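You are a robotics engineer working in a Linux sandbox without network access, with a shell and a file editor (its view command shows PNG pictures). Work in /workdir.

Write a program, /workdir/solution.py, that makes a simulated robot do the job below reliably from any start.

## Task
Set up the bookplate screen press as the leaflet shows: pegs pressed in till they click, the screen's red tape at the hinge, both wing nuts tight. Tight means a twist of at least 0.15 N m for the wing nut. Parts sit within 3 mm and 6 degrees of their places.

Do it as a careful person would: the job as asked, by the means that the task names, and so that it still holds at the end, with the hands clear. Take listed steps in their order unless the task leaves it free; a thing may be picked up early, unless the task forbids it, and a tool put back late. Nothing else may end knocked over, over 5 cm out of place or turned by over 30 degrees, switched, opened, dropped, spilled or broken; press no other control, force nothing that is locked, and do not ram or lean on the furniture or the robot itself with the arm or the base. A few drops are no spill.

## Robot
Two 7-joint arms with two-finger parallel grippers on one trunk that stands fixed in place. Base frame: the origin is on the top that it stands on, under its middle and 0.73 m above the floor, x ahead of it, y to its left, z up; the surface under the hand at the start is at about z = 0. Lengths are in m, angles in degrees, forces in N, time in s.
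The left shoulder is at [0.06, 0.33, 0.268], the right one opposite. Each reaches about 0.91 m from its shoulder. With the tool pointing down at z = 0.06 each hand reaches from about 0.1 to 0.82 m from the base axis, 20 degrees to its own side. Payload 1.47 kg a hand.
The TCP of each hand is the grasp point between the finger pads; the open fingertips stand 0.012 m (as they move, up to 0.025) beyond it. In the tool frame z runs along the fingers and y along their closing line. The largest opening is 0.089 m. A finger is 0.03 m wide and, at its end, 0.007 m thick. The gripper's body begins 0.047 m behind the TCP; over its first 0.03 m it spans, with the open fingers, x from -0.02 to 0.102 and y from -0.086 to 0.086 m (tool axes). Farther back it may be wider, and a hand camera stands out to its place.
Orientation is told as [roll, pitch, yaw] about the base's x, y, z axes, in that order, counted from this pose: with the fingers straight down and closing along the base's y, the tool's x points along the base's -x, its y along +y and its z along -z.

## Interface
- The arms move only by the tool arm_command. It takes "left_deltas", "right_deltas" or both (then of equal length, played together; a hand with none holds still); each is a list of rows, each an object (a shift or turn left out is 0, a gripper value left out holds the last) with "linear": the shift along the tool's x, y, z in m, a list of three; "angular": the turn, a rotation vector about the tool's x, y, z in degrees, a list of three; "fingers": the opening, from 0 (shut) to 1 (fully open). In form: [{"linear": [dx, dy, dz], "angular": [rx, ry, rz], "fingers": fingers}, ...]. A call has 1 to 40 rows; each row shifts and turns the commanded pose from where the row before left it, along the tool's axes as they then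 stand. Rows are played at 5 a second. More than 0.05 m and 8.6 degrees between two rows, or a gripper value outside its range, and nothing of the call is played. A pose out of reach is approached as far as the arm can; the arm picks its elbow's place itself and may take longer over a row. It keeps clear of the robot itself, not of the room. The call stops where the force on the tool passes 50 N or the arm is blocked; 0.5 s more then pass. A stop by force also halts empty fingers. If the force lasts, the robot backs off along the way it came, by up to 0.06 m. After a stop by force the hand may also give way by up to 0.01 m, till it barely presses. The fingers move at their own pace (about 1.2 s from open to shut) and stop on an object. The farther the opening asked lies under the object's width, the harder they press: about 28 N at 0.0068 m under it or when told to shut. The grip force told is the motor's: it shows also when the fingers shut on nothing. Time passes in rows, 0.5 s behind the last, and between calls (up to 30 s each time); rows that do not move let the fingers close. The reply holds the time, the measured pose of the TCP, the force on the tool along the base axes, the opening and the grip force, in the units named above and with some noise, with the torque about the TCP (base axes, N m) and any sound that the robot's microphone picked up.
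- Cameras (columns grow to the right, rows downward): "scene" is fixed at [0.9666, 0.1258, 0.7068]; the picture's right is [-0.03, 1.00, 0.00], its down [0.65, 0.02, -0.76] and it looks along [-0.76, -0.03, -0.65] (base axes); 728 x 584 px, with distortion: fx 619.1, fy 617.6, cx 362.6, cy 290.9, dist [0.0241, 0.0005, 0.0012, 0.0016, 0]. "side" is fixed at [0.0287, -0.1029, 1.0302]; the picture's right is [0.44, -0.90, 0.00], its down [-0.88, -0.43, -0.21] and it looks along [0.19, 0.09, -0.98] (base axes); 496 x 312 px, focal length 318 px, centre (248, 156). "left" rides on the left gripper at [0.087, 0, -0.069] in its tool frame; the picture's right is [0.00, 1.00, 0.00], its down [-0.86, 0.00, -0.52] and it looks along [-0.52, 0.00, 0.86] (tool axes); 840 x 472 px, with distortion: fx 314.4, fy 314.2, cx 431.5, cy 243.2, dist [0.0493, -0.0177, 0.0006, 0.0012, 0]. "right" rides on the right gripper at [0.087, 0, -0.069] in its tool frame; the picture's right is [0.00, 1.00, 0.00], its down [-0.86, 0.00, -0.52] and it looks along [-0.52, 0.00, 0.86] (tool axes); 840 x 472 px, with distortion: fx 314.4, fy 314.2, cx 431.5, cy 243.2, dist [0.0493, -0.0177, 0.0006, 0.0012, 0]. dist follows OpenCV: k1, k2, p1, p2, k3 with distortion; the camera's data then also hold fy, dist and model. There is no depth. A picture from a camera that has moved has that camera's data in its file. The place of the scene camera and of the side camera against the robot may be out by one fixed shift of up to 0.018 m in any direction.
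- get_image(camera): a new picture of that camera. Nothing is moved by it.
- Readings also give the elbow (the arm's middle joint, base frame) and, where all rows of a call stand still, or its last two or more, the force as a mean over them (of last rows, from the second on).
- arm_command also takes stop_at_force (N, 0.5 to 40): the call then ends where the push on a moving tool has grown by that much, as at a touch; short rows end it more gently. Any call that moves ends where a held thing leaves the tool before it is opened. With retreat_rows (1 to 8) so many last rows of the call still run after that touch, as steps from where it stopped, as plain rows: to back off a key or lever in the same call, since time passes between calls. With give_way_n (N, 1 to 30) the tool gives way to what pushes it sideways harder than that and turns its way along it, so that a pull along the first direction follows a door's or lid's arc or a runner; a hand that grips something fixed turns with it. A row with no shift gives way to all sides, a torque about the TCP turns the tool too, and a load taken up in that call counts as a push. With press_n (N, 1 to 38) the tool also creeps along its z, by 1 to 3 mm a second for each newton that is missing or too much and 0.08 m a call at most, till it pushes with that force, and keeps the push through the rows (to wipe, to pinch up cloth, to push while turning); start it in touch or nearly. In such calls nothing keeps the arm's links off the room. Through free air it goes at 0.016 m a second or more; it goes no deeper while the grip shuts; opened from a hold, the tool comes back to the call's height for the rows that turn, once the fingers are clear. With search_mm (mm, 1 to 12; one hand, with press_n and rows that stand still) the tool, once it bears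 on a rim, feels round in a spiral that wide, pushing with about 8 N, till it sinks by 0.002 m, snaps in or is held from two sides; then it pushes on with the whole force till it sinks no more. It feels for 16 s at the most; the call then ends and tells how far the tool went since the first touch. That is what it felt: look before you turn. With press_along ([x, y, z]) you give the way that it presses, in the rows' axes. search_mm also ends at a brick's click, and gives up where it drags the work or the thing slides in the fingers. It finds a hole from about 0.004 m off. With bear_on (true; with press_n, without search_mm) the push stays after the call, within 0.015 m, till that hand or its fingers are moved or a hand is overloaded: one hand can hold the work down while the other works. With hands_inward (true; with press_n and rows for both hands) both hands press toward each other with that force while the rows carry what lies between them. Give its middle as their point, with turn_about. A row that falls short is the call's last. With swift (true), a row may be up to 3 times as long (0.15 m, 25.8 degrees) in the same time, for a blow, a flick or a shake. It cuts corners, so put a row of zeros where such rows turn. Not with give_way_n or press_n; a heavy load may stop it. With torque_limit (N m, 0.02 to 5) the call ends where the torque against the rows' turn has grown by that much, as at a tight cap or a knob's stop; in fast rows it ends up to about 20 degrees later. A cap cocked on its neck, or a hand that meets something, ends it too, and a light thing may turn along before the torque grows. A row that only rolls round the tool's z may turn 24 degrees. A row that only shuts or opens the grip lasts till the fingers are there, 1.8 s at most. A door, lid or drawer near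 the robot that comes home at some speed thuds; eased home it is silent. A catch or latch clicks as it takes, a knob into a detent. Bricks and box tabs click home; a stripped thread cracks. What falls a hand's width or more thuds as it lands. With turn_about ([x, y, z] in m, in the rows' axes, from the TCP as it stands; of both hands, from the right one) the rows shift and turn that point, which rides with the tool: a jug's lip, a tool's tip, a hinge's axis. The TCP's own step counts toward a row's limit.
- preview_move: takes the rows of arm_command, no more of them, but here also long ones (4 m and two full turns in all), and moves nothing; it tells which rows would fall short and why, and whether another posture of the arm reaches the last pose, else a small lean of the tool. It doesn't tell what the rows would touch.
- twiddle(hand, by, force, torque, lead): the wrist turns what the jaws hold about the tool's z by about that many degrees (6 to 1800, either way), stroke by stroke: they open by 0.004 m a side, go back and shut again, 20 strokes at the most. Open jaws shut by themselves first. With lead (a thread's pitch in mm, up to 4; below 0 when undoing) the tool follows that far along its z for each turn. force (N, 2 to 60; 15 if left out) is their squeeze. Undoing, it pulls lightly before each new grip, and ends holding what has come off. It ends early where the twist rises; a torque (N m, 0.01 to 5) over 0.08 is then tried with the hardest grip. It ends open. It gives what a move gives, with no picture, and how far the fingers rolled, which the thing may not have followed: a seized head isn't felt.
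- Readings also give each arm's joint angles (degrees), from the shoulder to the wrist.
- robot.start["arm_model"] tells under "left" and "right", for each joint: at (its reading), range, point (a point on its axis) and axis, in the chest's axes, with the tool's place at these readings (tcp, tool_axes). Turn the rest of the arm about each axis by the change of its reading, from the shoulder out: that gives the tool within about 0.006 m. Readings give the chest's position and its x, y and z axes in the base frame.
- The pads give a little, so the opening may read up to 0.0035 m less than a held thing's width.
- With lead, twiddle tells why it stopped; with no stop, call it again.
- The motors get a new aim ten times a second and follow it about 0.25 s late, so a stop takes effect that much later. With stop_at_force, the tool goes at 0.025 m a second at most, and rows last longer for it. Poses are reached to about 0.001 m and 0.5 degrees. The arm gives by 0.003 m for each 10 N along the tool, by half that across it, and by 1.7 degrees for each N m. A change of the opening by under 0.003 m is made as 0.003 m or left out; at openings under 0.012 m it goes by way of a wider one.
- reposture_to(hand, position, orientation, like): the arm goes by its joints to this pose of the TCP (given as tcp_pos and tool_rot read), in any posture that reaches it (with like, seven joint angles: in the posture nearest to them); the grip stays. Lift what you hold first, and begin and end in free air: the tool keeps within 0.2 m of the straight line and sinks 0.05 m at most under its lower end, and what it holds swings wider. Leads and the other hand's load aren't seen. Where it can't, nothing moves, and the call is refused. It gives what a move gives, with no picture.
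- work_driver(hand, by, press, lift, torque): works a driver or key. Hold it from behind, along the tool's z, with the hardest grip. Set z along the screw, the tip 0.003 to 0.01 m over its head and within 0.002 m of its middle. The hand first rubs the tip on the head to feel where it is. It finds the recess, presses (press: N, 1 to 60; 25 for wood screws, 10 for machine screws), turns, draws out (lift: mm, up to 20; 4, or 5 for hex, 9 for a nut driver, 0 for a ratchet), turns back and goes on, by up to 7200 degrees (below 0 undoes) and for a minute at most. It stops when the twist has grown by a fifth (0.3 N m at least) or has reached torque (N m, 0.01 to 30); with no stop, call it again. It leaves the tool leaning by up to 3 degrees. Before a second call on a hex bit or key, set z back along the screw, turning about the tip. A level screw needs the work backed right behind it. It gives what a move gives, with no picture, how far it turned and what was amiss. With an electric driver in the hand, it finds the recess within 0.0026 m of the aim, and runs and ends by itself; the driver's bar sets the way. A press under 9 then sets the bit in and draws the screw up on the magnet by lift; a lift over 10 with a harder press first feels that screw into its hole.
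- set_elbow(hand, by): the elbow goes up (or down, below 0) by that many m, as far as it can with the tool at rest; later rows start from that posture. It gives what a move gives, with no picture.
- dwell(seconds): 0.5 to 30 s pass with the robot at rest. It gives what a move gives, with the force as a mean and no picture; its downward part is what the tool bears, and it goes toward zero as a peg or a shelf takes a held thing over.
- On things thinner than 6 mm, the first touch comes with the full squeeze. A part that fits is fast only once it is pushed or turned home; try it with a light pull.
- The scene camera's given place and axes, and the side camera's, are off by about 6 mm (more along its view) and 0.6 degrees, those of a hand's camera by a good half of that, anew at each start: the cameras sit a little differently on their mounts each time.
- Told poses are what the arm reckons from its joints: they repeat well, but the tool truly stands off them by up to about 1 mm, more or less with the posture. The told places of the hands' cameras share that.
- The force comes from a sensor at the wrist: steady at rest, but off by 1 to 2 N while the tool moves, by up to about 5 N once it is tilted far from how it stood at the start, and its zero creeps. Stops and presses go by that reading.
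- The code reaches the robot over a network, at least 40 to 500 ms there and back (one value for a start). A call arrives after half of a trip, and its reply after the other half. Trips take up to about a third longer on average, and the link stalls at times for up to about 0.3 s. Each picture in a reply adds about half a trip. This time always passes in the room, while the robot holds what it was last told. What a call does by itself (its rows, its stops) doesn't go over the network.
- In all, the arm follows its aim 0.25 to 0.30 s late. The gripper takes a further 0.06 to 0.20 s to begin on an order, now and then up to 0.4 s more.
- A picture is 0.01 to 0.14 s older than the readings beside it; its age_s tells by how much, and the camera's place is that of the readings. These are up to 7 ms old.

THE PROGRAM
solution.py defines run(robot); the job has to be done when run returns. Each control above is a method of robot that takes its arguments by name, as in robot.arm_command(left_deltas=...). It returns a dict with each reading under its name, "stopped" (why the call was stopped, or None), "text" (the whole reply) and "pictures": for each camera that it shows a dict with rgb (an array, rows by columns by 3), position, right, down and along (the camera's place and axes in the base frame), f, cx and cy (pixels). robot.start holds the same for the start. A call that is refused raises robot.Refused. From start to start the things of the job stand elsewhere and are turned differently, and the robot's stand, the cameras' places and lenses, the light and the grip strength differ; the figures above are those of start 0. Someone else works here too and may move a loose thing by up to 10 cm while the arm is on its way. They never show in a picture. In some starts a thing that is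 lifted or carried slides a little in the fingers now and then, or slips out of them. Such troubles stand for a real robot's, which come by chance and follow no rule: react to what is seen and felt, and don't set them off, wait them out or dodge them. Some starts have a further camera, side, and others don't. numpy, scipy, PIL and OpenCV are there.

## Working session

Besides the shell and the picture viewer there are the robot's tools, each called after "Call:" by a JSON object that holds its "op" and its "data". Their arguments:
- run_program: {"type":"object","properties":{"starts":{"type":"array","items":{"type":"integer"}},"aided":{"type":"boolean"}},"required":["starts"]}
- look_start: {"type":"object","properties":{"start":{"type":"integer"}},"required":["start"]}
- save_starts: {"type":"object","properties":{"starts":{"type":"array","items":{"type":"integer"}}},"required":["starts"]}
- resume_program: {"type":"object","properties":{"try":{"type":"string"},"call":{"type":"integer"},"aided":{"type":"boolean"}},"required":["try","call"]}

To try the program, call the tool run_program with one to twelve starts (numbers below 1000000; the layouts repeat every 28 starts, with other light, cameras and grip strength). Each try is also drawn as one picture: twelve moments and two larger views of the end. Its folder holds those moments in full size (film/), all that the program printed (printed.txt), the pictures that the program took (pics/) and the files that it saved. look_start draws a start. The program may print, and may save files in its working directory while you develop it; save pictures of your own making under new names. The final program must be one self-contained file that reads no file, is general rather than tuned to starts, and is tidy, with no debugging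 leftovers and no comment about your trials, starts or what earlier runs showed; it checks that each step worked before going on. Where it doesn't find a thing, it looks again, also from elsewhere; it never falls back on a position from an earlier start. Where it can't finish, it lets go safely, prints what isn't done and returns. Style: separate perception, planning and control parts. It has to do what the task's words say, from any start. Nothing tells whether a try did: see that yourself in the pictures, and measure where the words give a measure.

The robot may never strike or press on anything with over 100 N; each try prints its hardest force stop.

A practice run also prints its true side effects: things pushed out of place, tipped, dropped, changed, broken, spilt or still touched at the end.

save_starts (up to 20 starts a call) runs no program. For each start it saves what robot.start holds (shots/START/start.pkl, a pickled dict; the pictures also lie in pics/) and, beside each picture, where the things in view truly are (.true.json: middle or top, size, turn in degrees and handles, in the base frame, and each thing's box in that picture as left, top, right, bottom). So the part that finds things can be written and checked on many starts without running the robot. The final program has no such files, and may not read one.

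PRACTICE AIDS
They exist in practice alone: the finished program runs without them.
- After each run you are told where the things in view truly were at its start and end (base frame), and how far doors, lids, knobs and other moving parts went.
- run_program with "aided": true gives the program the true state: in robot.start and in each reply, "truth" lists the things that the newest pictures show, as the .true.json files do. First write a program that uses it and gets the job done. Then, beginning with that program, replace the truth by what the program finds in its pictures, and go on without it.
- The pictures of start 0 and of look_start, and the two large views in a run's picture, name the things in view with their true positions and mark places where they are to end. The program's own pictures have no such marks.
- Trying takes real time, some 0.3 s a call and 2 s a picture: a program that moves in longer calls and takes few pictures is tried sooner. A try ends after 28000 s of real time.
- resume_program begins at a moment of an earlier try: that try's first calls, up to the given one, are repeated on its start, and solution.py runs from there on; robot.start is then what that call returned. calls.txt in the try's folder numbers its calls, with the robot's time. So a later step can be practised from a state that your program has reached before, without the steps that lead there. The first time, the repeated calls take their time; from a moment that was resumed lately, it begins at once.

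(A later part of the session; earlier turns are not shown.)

Call:
{"op": "run_program", "data": {"starts": [352,353,354,355,356,357,358,359,360,361,362,363]}}

```text
start 352: the program ran to its end; ended at 1332 s after 1021 calls; force stops 0; side effects: none; picture: runs/057_start352/film.png
truly, at the start (base frame, m): teal platen middle [0.271, 0.549, 0.006], turned -10.0 degrees; bookplate screen middle [0.505, 0.485, 0.01], turned 68.0 degrees; red clamp jaw middle [0.156, 0.219, 0.005], turned -170.0 degrees; white spacer middle [0.474, -0.131, 0.005], turned -150.0 degrees; red clamp jaw middle [0.178, 0.495, 0.005], turned -4.0 degrees; white spacer middle [0.5, 0.131, 0.005], turned -147.0 degrees; small squeegee middle [0.14, 0.105, 0.026], turned 128.0 degrees; yellow register peg middle [0.322, -0.065, 0.016], turned -104.0 degrees; yellow register peg middle [0.312, -0.108, 0.016], turned -104.0 degrees; yellow register peg middle [0.301, -0.15, 0.016], turned -104.0 degrees; black rest peg middle [0.176, -0.076, 0.008], turned 168.0 degrees; black rest peg middle [0.262, -0.118, 0.016], turned -104.0 degrees; wing nut middle [0.481, -0.054, 0.007], turned 34.0 degrees; wing nut middle [0.443, -0.176, 0.01], turned -75.0 degrees; hinge bar middle [0.427, 0.13, 0.034], turned to -0.0 degrees (shut 0.0, open 70.0); jaw rest middle [0.257, 0.35, 0.013], turned -90.0 degrees
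truly, at the end (base frame, m): teal platen middle [0.334, 0.13, 0.026], turned -90.0 degrees; bookplate screen middle [0.335, 0.13, 0.045], turned -90.0 degrees; red clamp jaw middle [0.419, 0.076, 0.048], turned -93.0 degrees; white spacer middle [0.424, 0.185, 0.067], turned 21.0 degrees; red clamp jaw middle [0.419, 0.186, 0.048], turned -94.0 degrees; white spacer middle [0.424, 0.074, 0.067], turned 161.0 degrees; small squeegee middle [0.325, 0.02, 0.046], turned 90.0 degrees; black rest peg middle [0.269, 0.062, 0.022], turned 106.0 degrees; black rest peg middle [0.27, 0.198, 0.022], turned -102.0 degrees; wing nut middle [0.425, 0.075, 0.081], turned 18.0 degrees; wing nut middle [0.425, 0.185, 0.081], turned -105.0 degrees; jaw rest middle [0.257, 0.35, 0.013], turned -90.0 degrees
truly, parts that move: hinge bar turns from 0 (shut) to 70 (open) degrees: -0 at the start, -0 to 0.3 on the way, 0.2 at the end
The press is set up.

start 353: the program ran to its end; ended at 1605 s after 1126 calls; force stops 0; side effects: none; picture: runs/057_start353/film.png
truly, at the start (base frame, m): teal platen middle [0.268, 0.568, 0.006], turned 83.0 degrees; bookplate screen middle [0.387, 0.366, 0.01], turned -95.0 degrees; red clamp jaw middle [0.164, 0.433, 0.005], turned -126.0 degrees; white spacer middle [0.332, -0.247, 0.005], turned 1.0 degrees; red clamp jaw middle [0.39, 0.567, 0.005], turned 167.0 degrees; white spacer middle [0.159, -0.146, 0.005], turned -126.0 degrees; small squeegee middle [0.129, 0.057, 0.026], turned 142.0 degrees; yellow register peg middle [0.297, -0.047, 0.016], turned -92.0 degrees; yellow register peg middle [0.296, -0.091, 0.016], turned -92.0 degrees; yellow register peg middle [0.407, -0.191, 0.007], turned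 -152.0 degrees; black rest peg middle [0.251, -0.068, 0.016], turned -92.0 degrees; black rest peg middle [0.249, -0.112, 0.016], turned -92.0 degrees; wing nut middle [0.483, -0.086, 0.01], turned -81.0 degrees; wing nut middle [0.519, -0.179, 0.007], turned -91.0 degrees; hinge bar middle [0.427, 0.13, 0.034], turned to -0.0 degrees (shut 0.0, open 70.0); screen press board middle [0.356, 0.12, 0.02], turned -90.0 degrees
truly, at the end (base frame, m): teal platen middle [0.335, 0.129, 0.026], turned -90.0 degrees; bookplate screen middle [0.335, 0.13, 0.045], turned -90.0 degrees; red clamp jaw middle [0.419, 0.075, 0.048], turned -93.0 degrees; white spacer middle [0.424, 0.184, 0.067], turned 178.0 degrees; red clamp jaw middle [0.419, 0.185, 0.049], turned -91.0 degrees; white spacer middle [0.424, 0.075, 0.067], turned 45.0 degrees; small squeegee middle [0.324, 0.02, 0.046], turned 90.0 degrees; black rest peg middle [0.269, 0.062, 0.023], turned 178.0 degrees; wing nut middle [0.424, 0.074, 0.081], turned -41.0 degrees; wing nut middle [0.425, 0.184, 0.081], turned 39.0 degrees; jaw rest middle [0.257, 0.35, 0.013], turned -90.0 degrees
truly, parts that move: hinge bar turns from 0 (shut) to 70 (open) degrees: -0 at the start, -0 to 0.4 on the way, 0.4 at the end; seventeenth drying leaf turns from 0 (shut) to 50 (open) degrees: -0 at the start, -0 to -0 on the way, -0 at the end
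The press is set up.

start 354: the program ran to its end; ended at 1393 s after 1109 calls; force stops 0; side effects: none; picture: runs/057_start354/film.png
truly, at the start (base frame, m): teal platen middle [0.324, 0.461, 0.006], turned -10.0 degrees; bookplate screen middle [0.407, 0.263, 0.01], turned -87.0 degrees; red clamp jaw middle [0.193, 0.108, 0.005], turned 130.0 degrees; white spacer middle [0.495, -0.247, 0.005], turned -53.0 degrees; red clamp jaw middle [0.234, 0.377, 0.005], turned 138.0 degrees; white spacer middle [0.19, -0.007, 0.005], turned -32.0 degrees; small squeegee middle [0.279, -0.38, 0.026], turned -140.0 degrees; yellow register peg middle [0.323, -0.144, 0.016], turned -91.0 degrees; yellow register peg middle [0.322, -0.188, 0.016], turned -91.0 degrees; yellow register peg middle [0.321, -0.232, 0.016], turned -91.0 degrees; black rest peg middle [0.178, -0.183, 0.008], turned 128.0 degrees; black rest peg middle [0.07, -0.159, 0.008], turned 44.0 degrees; wing nut middle [0.473, -0.141, 0.007], turned -158.0 degrees; wing nut middle [0.43, -0.216, 0.007], turned -67.0 degrees; hinge bar middle [0.427, 0.03, 0.034], turned to -0.0 degrees (shut 0.0, open 70.0); leaflet middle [0.626, 0.027, 0.133], turned -88.0 degrees
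truly, at the end (base frame, m): teal platen middle [0.334, 0.029, 0.026], turned -90.0 degrees; bookplate screen middle [0.335, 0.03, 0.044], turned -90.0 degrees; red clamp jaw middle [0.419, -0.024, 0.048], turned -94.0 degrees; white spacer middle [0.424, 0.084, 0.067], turned -56.0 degrees; red clamp jaw middle [0.42, 0.085, 0.048], turned -94.0 degrees; white spacer middle [0.425, -0.026, 0.067], turned -143.0 degrees; small squeegee middle [0.323, -0.08, 0.046], turned -90.0 degrees; yellow register peg middle [0.371, 0.004, 0.022], turned 83.0 degrees; yellow register peg middle [0.335, 0.083, 0.022], turned -3.0 degrees; yellow register peg middle [0.372, 0.054, 0.022], turned -96.0 degrees; black rest peg middle [0.27, 0.098, 0.022], turned 104.0 degrees; black rest peg middle [0.269, -0.038, 0.022], turned 120.0 degrees; wing nut middle [0.424, -0.026, 0.081], turned -107.0 degrees; wing nut middle [0.425, 0.084, 0.081], turned -155.0 degrees; jaw rest middle [0.257, 0.25, 0.013], turned -90.0 degrees; peg rack middle [0.313, -0.212, 0.011], turned -91.0 degrees
truly, parts that move: hinge bar turns from 0 (shut) to 70 (open) degrees: -0 at the start, -0 to 0.2 on the way, 0.2 at the end
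The press is set up.

start 355: the program ran to its end; ended at 1932 s after 1151 calls; force stops 0; side effects: none; picture: runs/057_start355/film.png
truly, at the start (base frame, m): teal platen middle [0.149, 0.449, 0.006], turned -92.0 degrees; bookplate screen middle [0.402, 0.403, 0.01], turned -90.0 degrees; red clamp jaw middle [0.193, 0.266, 0.005], turned 125.0 degrees; white spacer middle [0.164, -0.242, 0.005], turned -40.0 degrees; red clamp jaw middle [0.357, 0.585, 0.005], turned -166.0 degrees; white spacer middle [0.493, 0.018, 0.005], turned -42.0 degrees; small squeegee middle [0.173, 0.071, 0.026], turned -78.0 degrees; yellow register peg middle [0.362, -0.006, 0.016], turned -86.0 degrees; yellow register peg middle [0.365, -0.05, 0.016], turned -86.0 degrees; yellow register peg middle [0.368, -0.094, 0.016], turned -86.0 degrees; black rest peg middle [0.098, 0.0, 0.008], turned -109.0 degrees; black rest peg middle [0.241, -0.001, 0.008], turned 31.0 degrees; wing nut middle [0.45, -0.005, 0.007], turned 174.0 degrees; wing nut middle [0.465, -0.138, 0.007], turned -106.0 degrees; peg rack middle [0.358, -0.075, 0.011], turned -86.0 degrees; hinge bar middle [0.427, 0.18, 0.034], turned to -0.0 degrees (shut 0.0, open 70.0)
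truly, at the end (base frame, m): teal platen middle [0.335, 0.179, 0.026], turned 90.0 degrees; bookplate screen middle [0.336, 0.18, 0.045], turned -90.0 degrees; red clamp jaw middle [0.42, 0.125, 0.048], turned -92.0 degrees; white spacer middle [0.424, 0.124, 0.067], turned -80.0 degrees; red clamp jaw middle [0.419, 0.236, 0.048], turned -93.0 degrees; white spacer middle [0.425, 0.235, 0.067], turned -33.0 degrees; small squeegee middle [0.325, 0.07, 0.046], turned -90.0 degrees; wing nut middle [0.425, 0.125, 0.081], turned 22.0 degrees; wing nut middle [0.425, 0.235, 0.081], turned -126.0 degrees; jaw rest middle [0.257, 0.4, 0.013], turned -90.0 degrees
truly, parts that move: hinge bar turns from 0 (shut) to 70 (open) degrees: -0 at the start, -0 to 0.4 on the way, 0.3 at the end
The press is set up.

start 356: the program ran to its end; ended at 1618 s after 1022 calls; force stops 0; side effects: none; picture: runs/057_start356/film.png
truly, at the start (base frame, m): teal platen middle [0.189, 0.564, 0.006], turned 148.0 degrees; bookplate screen middle [0.403, 0.384, 0.01], turned -83.0 degrees; red clamp jaw middle [0.256, 0.379, 0.02], turned -54.0 degrees; white spacer middle [0.352, -0.246, 0.005], turned 140.0 degrees; red clamp jaw middle [0.498, 0.103, 0.005], turned -12.0 degrees; white spacer middle [0.533, -0.261, 0.005], turned 107.0 degrees; small squeegee middle [0.374, -0.111, 0.026], turned -124.0 degrees; yellow register peg middle [0.253, -0.061, 0.016], turned -90.0 degrees; yellow register peg middle [0.253, -0.105, 0.016], turned -90.0 degrees; yellow register peg middle [0.276, -0.266, 0.007], turned -145.0 degrees; black rest peg middle [0.207, -0.083, 0.016], turned -90.0 degrees; black rest peg middle [0.207, -0.127, 0.016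], turned -90.0 degrees; wing nut middle [0.466, -0.085, 0.007], turned -49.0 degrees; wing nut middle [0.478, -0.212, 0.007], turned -110.0 degrees; hinge bar middle [0.427, 0.13, 0.034], turned to -0.0 degrees (shut 0.0, open 70.0); screen press board middle [0.356, 0.12, 0.02], turned -90.0 degrees
truly, at the end (base frame, m): teal platen middle [0.335, 0.13, 0.026], turned 90.0 degrees; bookplate screen middle [0.336, 0.13, 0.045], turned -90.0 degrees; red clamp jaw middle [0.421, 0.186, 0.048], turned -94.0 degrees; white spacer middle [0.424, 0.074, 0.067], turned 179.0 degrees; red clamp jaw middle [0.419, 0.075, 0.048], turned -93.0 degrees; white spacer middle [0.425, 0.185, 0.067], turned -110.0 degrees; small squeegee middle [0.324, 0.02, 0.046], turned 90.0 degrees; yellow register peg middle [0.335, 0.184, 0.022], turned -90.0 degrees; black rest peg middle [0.27, 0.198, 0.023], turned -85.0 degrees; black rest peg middle [0.27, 0.062, 0.023], turned 45.0 degrees; wing nut middle [0.425, 0.075, 0.081], turned -105.0 degrees; wing nut middle [0.425, 0.185, 0.081], turned -140.0 degrees; jaw rest middle [0.243, 0.377, 0.013], turned -84.0 degrees
truly, parts that move: hinge bar turns from 0 (shut) to 70 (open) degrees: -0 at the start, -0 to 0.5 on the way, 0.4 at the end
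The press is set up.

start 357: the program ran to its end; ended at 1525 s after 1051 calls; force stops 0; side effects: none; picture: runs/057_start357/film.png
truly, at the start (base frame, m): teal platen middle [0.325, 0.263, 0.006], turned -165.0 degrees; bookplate screen middle [0.404, 0.064, 0.01], turned 95.0 degrees; red clamp jaw middle [0.102, -0.064, 0.005], turned 10.0 degrees; white spacer middle [0.193, -0.305, 0.005], turned 14.0 degrees; red clamp jaw middle [0.188, -0.064, 0.005], turned -97.0 degrees; white spacer middle [0.431, -0.605, 0.005], turned 75.0 degrees; small squeegee middle [0.369, -0.427, 0.026], turned 174.0 degrees; yellow register peg middle [0.44, -0.329, 0.007], turned -64.0 degrees; yellow register peg middle [0.296, -0.417, 0.016], turned -90.0 degrees; yellow register peg middle [0.296, -0.461, 0.016], turned -90.0 degrees; black rest peg middle [0.25, -0.395, 0.016], turned -90.0 degrees; black rest peg middle [0.25, -0.439, 0.016], turned -90.0 degrees; wing nut middle [0.453, -0.379, 0.007], turned -45.0 degrees; wing nut middle [0.551, -0.406, 0.007], turned -41.0 degrees; leaflet middle [0.612, -0.141, 0.133], turned -89.0 degrees; hinge bar middle [0.427, -0.17, 0.034], turned to -0.0 degrees (shut 0.0, open 70.0)
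truly, at the end (base frame, m): teal platen middle [0.335, -0.17, 0.026], turned -90.0 degrees; bookplate screen middle [0.335, -0.17, 0.045], turned -90.0 degrees; red clamp jaw middle [0.419, -0.225, 0.048], turned -92.0 degrees; white spacer middle [0.424, -0.225, 0.067], turned 6.0 degrees; red clamp jaw middle [0.419, -0.114, 0.048], turned -93.0 degrees; white spacer middle [0.425, -0.115, 0.067], turned -147.0 degrees; small squeegee middle [0.324, -0.28, 0.046], turned -90.0 degrees; black rest peg middle [0.27, -0.102, 0.022], turned -94.0 degrees; wing nut middle [0.425, -0.115, 0.081], turned -112.0 degrees; wing nut middle [0.425, -0.225, 0.081], turned -87.0 degrees; peg rack middle [0.288, -0.441, 0.011], turned -90.0 degrees; screen press board middle [0.355, -0.18, 0.02], turned -90.0 degrees
truly, parts that move: hinge bar turns from 0 (shut) to 70 (open) degrees: -0 at the start, -0 to 0.3 on the way, 0.3 at the end
spacer 2: the fingers did not close on the spacer
The press is set up.

start 358: the program ran to its end; ended at 1607 s after 1075 calls; force stops 0; side effects: none; picture: runs/057_start358/film.png
truly, at the start (base frame, m): teal platen middle [0.237, 0.501, 0.006], turned 27.0 degrees; bookplate screen middle [0.414, 0.336, 0.01], turned -3.0 degrees; red clamp jaw middle [0.186, 0.185, 0.005], turned 88.0 degrees; white spacer middle [0.201, 0.1, 0.005], turned 99.0 degrees; red clamp jaw middle [0.138, 0.238, 0.005], turned -18.0 degrees; white spacer middle [0.131, -0.031, 0.005], turned 165.0 degrees; small squeegee middle [0.49, -0.174, 0.026], turned 84.0 degrees; yellow register peg middle [0.305, -0.059, 0.016], turned -90.0 degrees; yellow register peg middle [0.305, -0.103, 0.016], turned -90.0 degrees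; yellow register peg middle [0.305, -0.147, 0.016], turned -90.0 degrees; black rest peg middle [0.196, 0.021, 0.008], turned -91.0 degrees; black rest peg middle [0.092, -0.095, 0.008], turned -82.0 degrees; wing nut middle [0.41, -0.102, 0.007], turned -75.0 degrees; wing nut middle [0.516, -0.073, 0.007], turned 29.0 degrees; peg rack middle [0.297, -0.127, 0.011], turned -90.0 degrees; hinge bar middle [0.427, 0.13, 0.034], turned to -0.0 degrees (shut 0.0, open 70.0)
truly, at the end (base frame, m): teal platen middle [0.335, 0.129, 0.026], turned -90.0 degrees; bookplate screen middle [0.335, 0.13, 0.044], turned -90.0 degrees; red clamp jaw middle [0.419, 0.185, 0.048], turned -91.0 degrees; white spacer middle [0.424, 0.185, 0.067], turned 163.0 degrees; red clamp jaw middle [0.419, 0.076, 0.048], turned -94.0 degrees; white spacer middle [0.425, 0.075, 0.067], turned 37.0 degrees; small squeegee middle [0.323, 0.02, 0.046], turned 90.0 degrees; wing nut middle [0.425, 0.185, 0.081], turned 57.0 degrees; wing nut middle [0.425, 0.075, 0.081], turned -165.0 degrees; jaw rest middle [0.257, 0.35, 0.013], turned -90.0 degrees
truly, parts that move: hinge bar turns from 0 (shut) to 70 (open) degrees: -0 at the start, -0 to 0.2 on the way, 0.2 at the end
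The press is set up.

start 359: the program ran to its end; ended at 1631 s after 1022 calls; force stops 0; side effects: none; picture: runs/057_start359/film.png
truly, at the start (base frame, m): teal platen middle [0.426, 0.314, 0.006], turned 32.0 degrees; bookplate screen middle [0.402, 0.153, 0.01], turned -99.0 degrees; red clamp jaw middle [0.17, -0.009, 0.005], turned -174.0 degrees; white spacer middle [0.17, -0.208, 0.005], turned -133.0 degrees; red clamp jaw middle [0.094, 0.112, 0.005], turned -174.0 degrees; white spacer middle [0.186, -0.306, 0.005], turned -11.0 degrees; small squeegee middle [0.432, -0.221, 0.026], turned -89.0 degrees; yellow register peg middle [0.317, -0.288, 0.016], turned -88.0 degrees; yellow register peg middle [0.319, -0.332, 0.016], turned -88.0 degrees; yellow register peg middle [0.32, -0.376, 0.016], turned -88.0 degrees; black rest peg middle [0.272, -0.311, 0.016], turned -88.0 degrees; black rest peg middle [0.132, -0.403, 0.008], turned -35.0 degrees; wing nut middle [0.43, -0.265, 0.007], turned -64.0 degrees; wing nut middle [0.498, -0.36, 0.01], turned -63.0 degrees; leaflet middle [0.631, -0.062, 0.133], turned -89.0 degrees; hinge bar middle [0.427, -0.07, 0.034], turned to -0.0 degrees (shut 0.0, open 70.0)
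truly, at the end (base frame, m): teal platen middle [0.335, -0.07, 0.026], turned 90.0 degrees; bookplate screen middle [0.335, -0.07, 0.045], turned -90.0 degrees; red clamp jaw middle [0.419, -0.014, 0.048], turned -94.0 degrees; white spacer middle [0.424, -0.015, 0.067], turned 168.0 degrees; red clamp jaw middle [0.419, -0.125, 0.048], turned -91.0 degrees; white spacer middle [0.424, -0.126, 0.067], turned 19.0 degrees; small squeegee middle [0.325, -0.18, 0.046], turned -90.0 degrees; yellow register peg middle [0.371, -0.045, 0.022], turned 94.0 degrees; yellow register peg middle [0.371, -0.095, 0.022], turned -15.0 degrees; yellow register peg middle [0.335, -0.016, 0.022], turned -58.0 degrees; black rest peg middle [0.27, -0.002, 0.023], turned -162.0 degrees; wing nut middle [0.424, -0.125, 0.081], turned 24.0 degrees; wing nut middle [0.425, -0.015, 0.081], turned 36.0 degrees; peg rack middle [0.312, -0.355, 0.011], turned -88.0 degrees; jaw rest middle [0.257, 0.15, 0.013], turned -90.0 degrees
truly, parts that move: hinge bar turns from 0 (shut) to 70 (open) degrees: -0 at the start, -0 to 0.4 on the way, 0.3 at the end
The press is set up.

start 360: the program ran to its end; ended at 1302 s after 998 calls; force stops 0; side effects: none; picture: runs/057_start360/film.png
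truly, at the start (base frame, m): teal platen middle [0.177, 0.251, 0.006], turned -80.0 degrees; bookplate screen middle [0.493, 0.139, 0.01], turned 70.0 degrees; red clamp jaw middle [0.164, 0.027, 0.005], turned 41.0 degrees; white spacer middle [0.172, -0.145, 0.005], turned 33.0 degrees; red clamp jaw middle [0.167, 0.143, 0.005], turned -179.0 degrees; white spacer middle [0.172, -0.265, 0.005], turned 97.0 degrees; small squeegee middle [0.4, -0.411, 0.026], turned -177.0 degrees; yellow register peg middle [0.322, -0.346, 0.016], turned -91.0 degrees; yellow register peg middle [0.321, -0.39, 0.016], turned -91.0 degrees; yellow register peg middle [0.32, -0.434, 0.016], turned -91.0 degrees; black rest peg middle [0.215, -0.371, 0.008], turned -94.0 degrees; black rest peg middle [0.274, -0.411, 0.016], turned -91.0 degrees; wing nut middle [0.485, -0.334, 0.007], turned -16.0 degrees; wing nut middle [0.475, -0.459, 0.01], turned -67.0 degrees; hinge bar middle [0.427, -0.17, 0.034], turned to -0.0 degrees (shut 0.0, open 70.0); screen press board middle [0.356, -0.18, 0.02], turned -90.0 degrees
truly, at the end (base frame, m): teal platen middle [0.335, -0.17, 0.026], turned -90.0 degrees; bookplate screen middle [0.335, -0.17, 0.045], turned -90.0 degrees; red clamp jaw middle [0.42, -0.115, 0.049], turned -90.0 degrees; white spacer middle [0.425, -0.115, 0.067], turned 18.0 degrees; red clamp jaw middle [0.42, -0.225, 0.049], turned -91.0 degrees; white spacer middle [0.425, -0.225, 0.067], turned -50.0 degrees; small squeegee middle [0.325, -0.28, 0.046], turned -90.0 degrees; yellow register peg middle [0.335, -0.116, 0.022], turned 116.0 degrees; yellow register peg middle [0.372, -0.195, 0.022], turned -74.0 degrees; yellow register peg middle [0.372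, -0.145, 0.022], turned 74.0 degrees; wing nut middle [0.425, -0.225, 0.082], turned 45.0 degrees; wing nut middle [0.425, -0.115, 0.082], turned 53.0 degrees; peg rack middle [0.312, -0.414, 0.011], turned -91.0 degrees; screen press board middle [0.356, -0.18, 0.02], turned -90.0 degrees
truly, parts that move: hinge bar turns from 0 (shut) to 70 (open) degrees: -0 at the start, -0 to 0.4 on the way, 0.4 at the end
The press is set up.

start 361: the program ran to its end; ended at 1658 s after 1077 calls; force stops 0; side effects: none; picture: runs/057_start361/film.png
truly, at the start (base frame, m): teal platen middle [0.17, 0.504, 0.006], turned 143.0 degrees; bookplate screen middle [0.395, 0.366, 0.01], turned 4.0 degrees; red clamp jaw middle [0.11, 0.155, 0.005], turned 49.0 degrees; white spacer middle [0.464, -0.242, 0.005], turned -42.0 degrees; red clamp jaw middle [0.173, 0.064, 0.005], turned 26.0 degrees; white spacer middle [0.635, -0.13, 0.005], turned -115.0 degrees; small squeegee middle [0.137, -0.162, 0.026], turned -133.0 degrees; yellow register peg middle [0.305, -0.059, 0.016], turned -90.0 degrees; yellow register peg middle [0.407, -0.031, 0.007], turned 143.0 degrees; yellow register peg middle [0.305, -0.147, 0.016], turned -90.0 degrees; black rest peg middle [0.169, -0.024, 0.008], turned -15.0 degrees; black rest peg middle [0.203, -0.129, 0.008], turned -81.0 degrees; wing nut middle [0.458, -0.029, 0.007], turned -101.0 degrees; wing nut middle [0.452, -0.091, 0.007], turned 5.0 degrees; hinge bar middle [0.427, 0.13, 0.034], turned to -0.0 degrees (shut 0.0, open 70.0); screen press board middle [0.356, 0.12, 0.02], turned -90.0 degrees
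truly, at the end (base frame, m): bookplate screen middle [0.335, 0.13, 0.044], turned -90.0 degrees; red clamp jaw middle [0.42, 0.186, 0.048], turned -94.0 degrees; white spacer middle [0.424, 0.185, 0.067], turned 116.0 degrees; red clamp jaw middle [0.42, 0.074, 0.048], turned -90.0 degrees; white spacer middle [0.425, 0.075, 0.067], turned -46.0 degrees; small squeegee middle [0.326, 0.02, 0.046], turned 90.0 degrees; yellow register peg middle [0.372, 0.105, 0.022], turned -89.0 degrees; yellow register peg middle [0.335, 0.184, 0.022], turned -97.0 degrees; black rest peg middle [0.27, 0.062, 0.022], turned -106.0 degrees; black rest peg middle [0.27, 0.198, 0.022], turned 145.0 degrees; wing nut middle [0.425, 0.185, 0.081], turned -142.0 degrees; wing nut middle [0.425, 0.075, 0.081], turned 38.0 degrees; jaw rest middle [0.257, 0.35, 0.013], turned -90.0 degrees
truly, parts that move: hinge bar turns from 0 (shut) to 70 (open) degrees: -0 at the start, -0 to 0.2 on the way, 0.2 at the end
The press is set up.

start 362: the program ran to its end; ended at 1431 s after 1053 calls; force stops 0; side effects: none; picture: runs/057_start362/film.png
truly, at the start (base frame, m): teal platen middle [0.372, 0.57, 0.006], turned 128.0 degrees; bookplate screen middle [0.409, 0.343, 0.01], turned -92.0 degrees; red clamp jaw middle [0.146, 0.236, 0.005], turned -63.0 degrees; white spacer middle [0.149, -0.129, 0.005], turned 50.0 degrees; red clamp jaw middle [0.146, 0.122, 0.005], turned -179.0 degrees; white spacer middle [0.502, -0.213, 0.005], turned 20.0 degrees; small squeegee middle [0.424, -0.125, 0.026], turned -86.0 degrees; yellow register peg middle [0.31, -0.034, 0.016], turned -91.0 degrees; yellow register peg middle [0.309, -0.078, 0.016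], turned -91.0 degrees; yellow register peg middle [0.429, -0.244, 0.007], turned -11.0 degrees; black rest peg middle [0.264, -0.055, 0.016], turned -91.0 degrees; black rest peg middle [0.263, -0.099, 0.016], turned -91.0 degrees; wing nut middle [0.444, -0.041, 0.007], turned 71.0 degrees; wing nut middle [0.59, -0.161, 0.007], turned -9.0 degrees; hinge bar middle [0.427, 0.13, 0.034], turned to -0.0 degrees (shut 0.0, open 70.0); leaflet middle [0.624, 0.12, 0.133], turned -93.0 degrees
truly, at the end (base frame, m): teal platen middle [0.335, 0.129, 0.026], turned -90.0 degrees; bookplate screen middle [0.335, 0.13, 0.045], turned -90.0 degrees; red clamp jaw middle [0.419, 0.075, 0.048], turned -91.0 degrees; white spacer middle [0.424, 0.075, 0.067], turned -34.0 degrees; red clamp jaw middle [0.419, 0.185, 0.048], turned -91.0 degrees; white spacer middle [0.425, 0.185, 0.067], turned -118.0 degrees; small squeegee middle [0.325, 0.02, 0.046], turned -90.0 degrees; black rest peg middle [0.27, 0.198, 0.022], turned -44.0 degrees; wing nut middle [0.425, 0.185, 0.081], turned 28.0 degrees; wing nut middle [0.425, 0.075, 0.081], turned -20.0 degrees; jaw rest middle [0.257, 0.35, 0.013], turned -90.0 degrees
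truly, parts that move: hinge bar turns from 0 (shut) to 70 (open) degrees: -0 at the start, -0 to 0.3 on the way, 0.3 at the end
platen: the left hand was stopped in row 1 (left hand): the held thing left the tool; the commanded pose is now the measured one
The press is set up.

start 363: the program ran to its end; ended at 1600 s after 1172 calls; force stops 0; side effects: none; picture: runs/057_start363/film.png
truly, at the start (base frame, m): teal platen middle [0.363, 0.572, 0.006], turned 148.0 degrees; bookplate screen middle [0.338, 0.39, 0.01], turned -89.0 degrees; red clamp jaw middle [-0.002, 0.418, 0.005], turned -82.0 degrees; white spacer middle [0.146, 0.113, 0.005], turned -79.0 degrees; red clamp jaw middle [0.123, 0.23, 0.005], turned -39.0 degrees; white spacer middle [0.478, -0.133, 0.005], turned 107.0 degrees; small squeegee middle [0.48, -0.226, 0.026], turned -88.0 degrees; yellow register peg middle [0.302, -0.003, 0.016], turned -97.0 degrees; yellow register peg middle [0.297, -0.047, 0.016], turned -97.0 degrees; yellow register peg middle [0.292, -0.091, 0.016], turned -97.0 degrees; black rest peg middle [0.058, 0.083, 0.008], turned 118.0 degrees; black rest peg middle [0.081, -0.041, 0.008], turned -56.0 degrees; wing nut middle [0.406, 0.02, 0.01], turned -108.0 degrees; wing nut middle [0.396, -0.079, 0.007], turned -24.0 degrees; leaflet middle [0.564, 0.109, 0.133], turned -88.0 degrees; peg rack middle [0.287, -0.07, 0.011], turned -97.0 degrees
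truly, at the end (base frame, m): teal platen middle [0.285, 0.179, 0.026], turned 90.0 degrees; bookplate screen middle [0.285, 0.18, 0.044], turned -90.0 degrees; red clamp jaw middle [0.37, 0.235, 0.048], turned -92.0 degrees; white spacer middle [0.375, 0.235, 0.067], turned -103.0 degrees; red clamp jaw middle [0.37, 0.126, 0.048], turned -93.0 degrees; white spacer middle [0.375, 0.125, 0.067], turned -73.0 degrees; small squeegee middle [0.275, 0.07, 0.046], turned -91.0 degrees; black rest peg middle [0.22, 0.248, 0.022], turned 75.0 degrees; black rest peg middle [0.22, 0.112, 0.022], turned 147.0 degrees; wing nut middle [0.375, 0.125, 0.081], turned -113.0 degrees; wing nut middle [0.375, 0.235, 0.081], turned 54.0 degrees; jaw rest middle [0.207, 0.4, 0.013], turned -90.0 degrees; screen press board middle [0.306, 0.17, 0.02], turned -90.0 degrees; hinge bar middle [0.376, 0.18, 0.034], turned to 0.2 degrees (shut 0.0, open 70.0)
truly, parts that move: hinge bar turns from 0 (shut) to 70 (open) degrees: -0 at the start, -0 to 0.5 on the way, 0.2 at the end
black peg 2: no hand can bring the black peg from where it lies to its place
The press is set up.
```

```bash
cd /workdir && md5sum solution.py old/solution_056.py && python3 -m py_compile solution.py && wc -l solution.py && grep -n -E "open\(|pickle|imwrite|np\.save|np\.load|truth|import " solution.py; grep -n -i -E "start [0-9]|trial|debug|earlier run|TODO" solution.py; ls
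```

```text
e2c71e447a5f0934f22f9deca8272edb  solution.py
e2c71e447a5f0934f22f9deca8272edb  old/solution_056.py
2983 solution.py
6:import copy
7:import itertools
8:from contextlib import contextmanager
9:from dataclasses import dataclass, field, replace
10:from functools import cached_property, lru_cache, partial
12:import cv2
13:import numpy as np
14:from scipy.optimize import least_squares
15:from scipy.spatial import ConvexHull
16:from scipy.spatial.transform import Rotation
__pycache__
dev
old
pics
runs
shots
solution.py
src
start0
```

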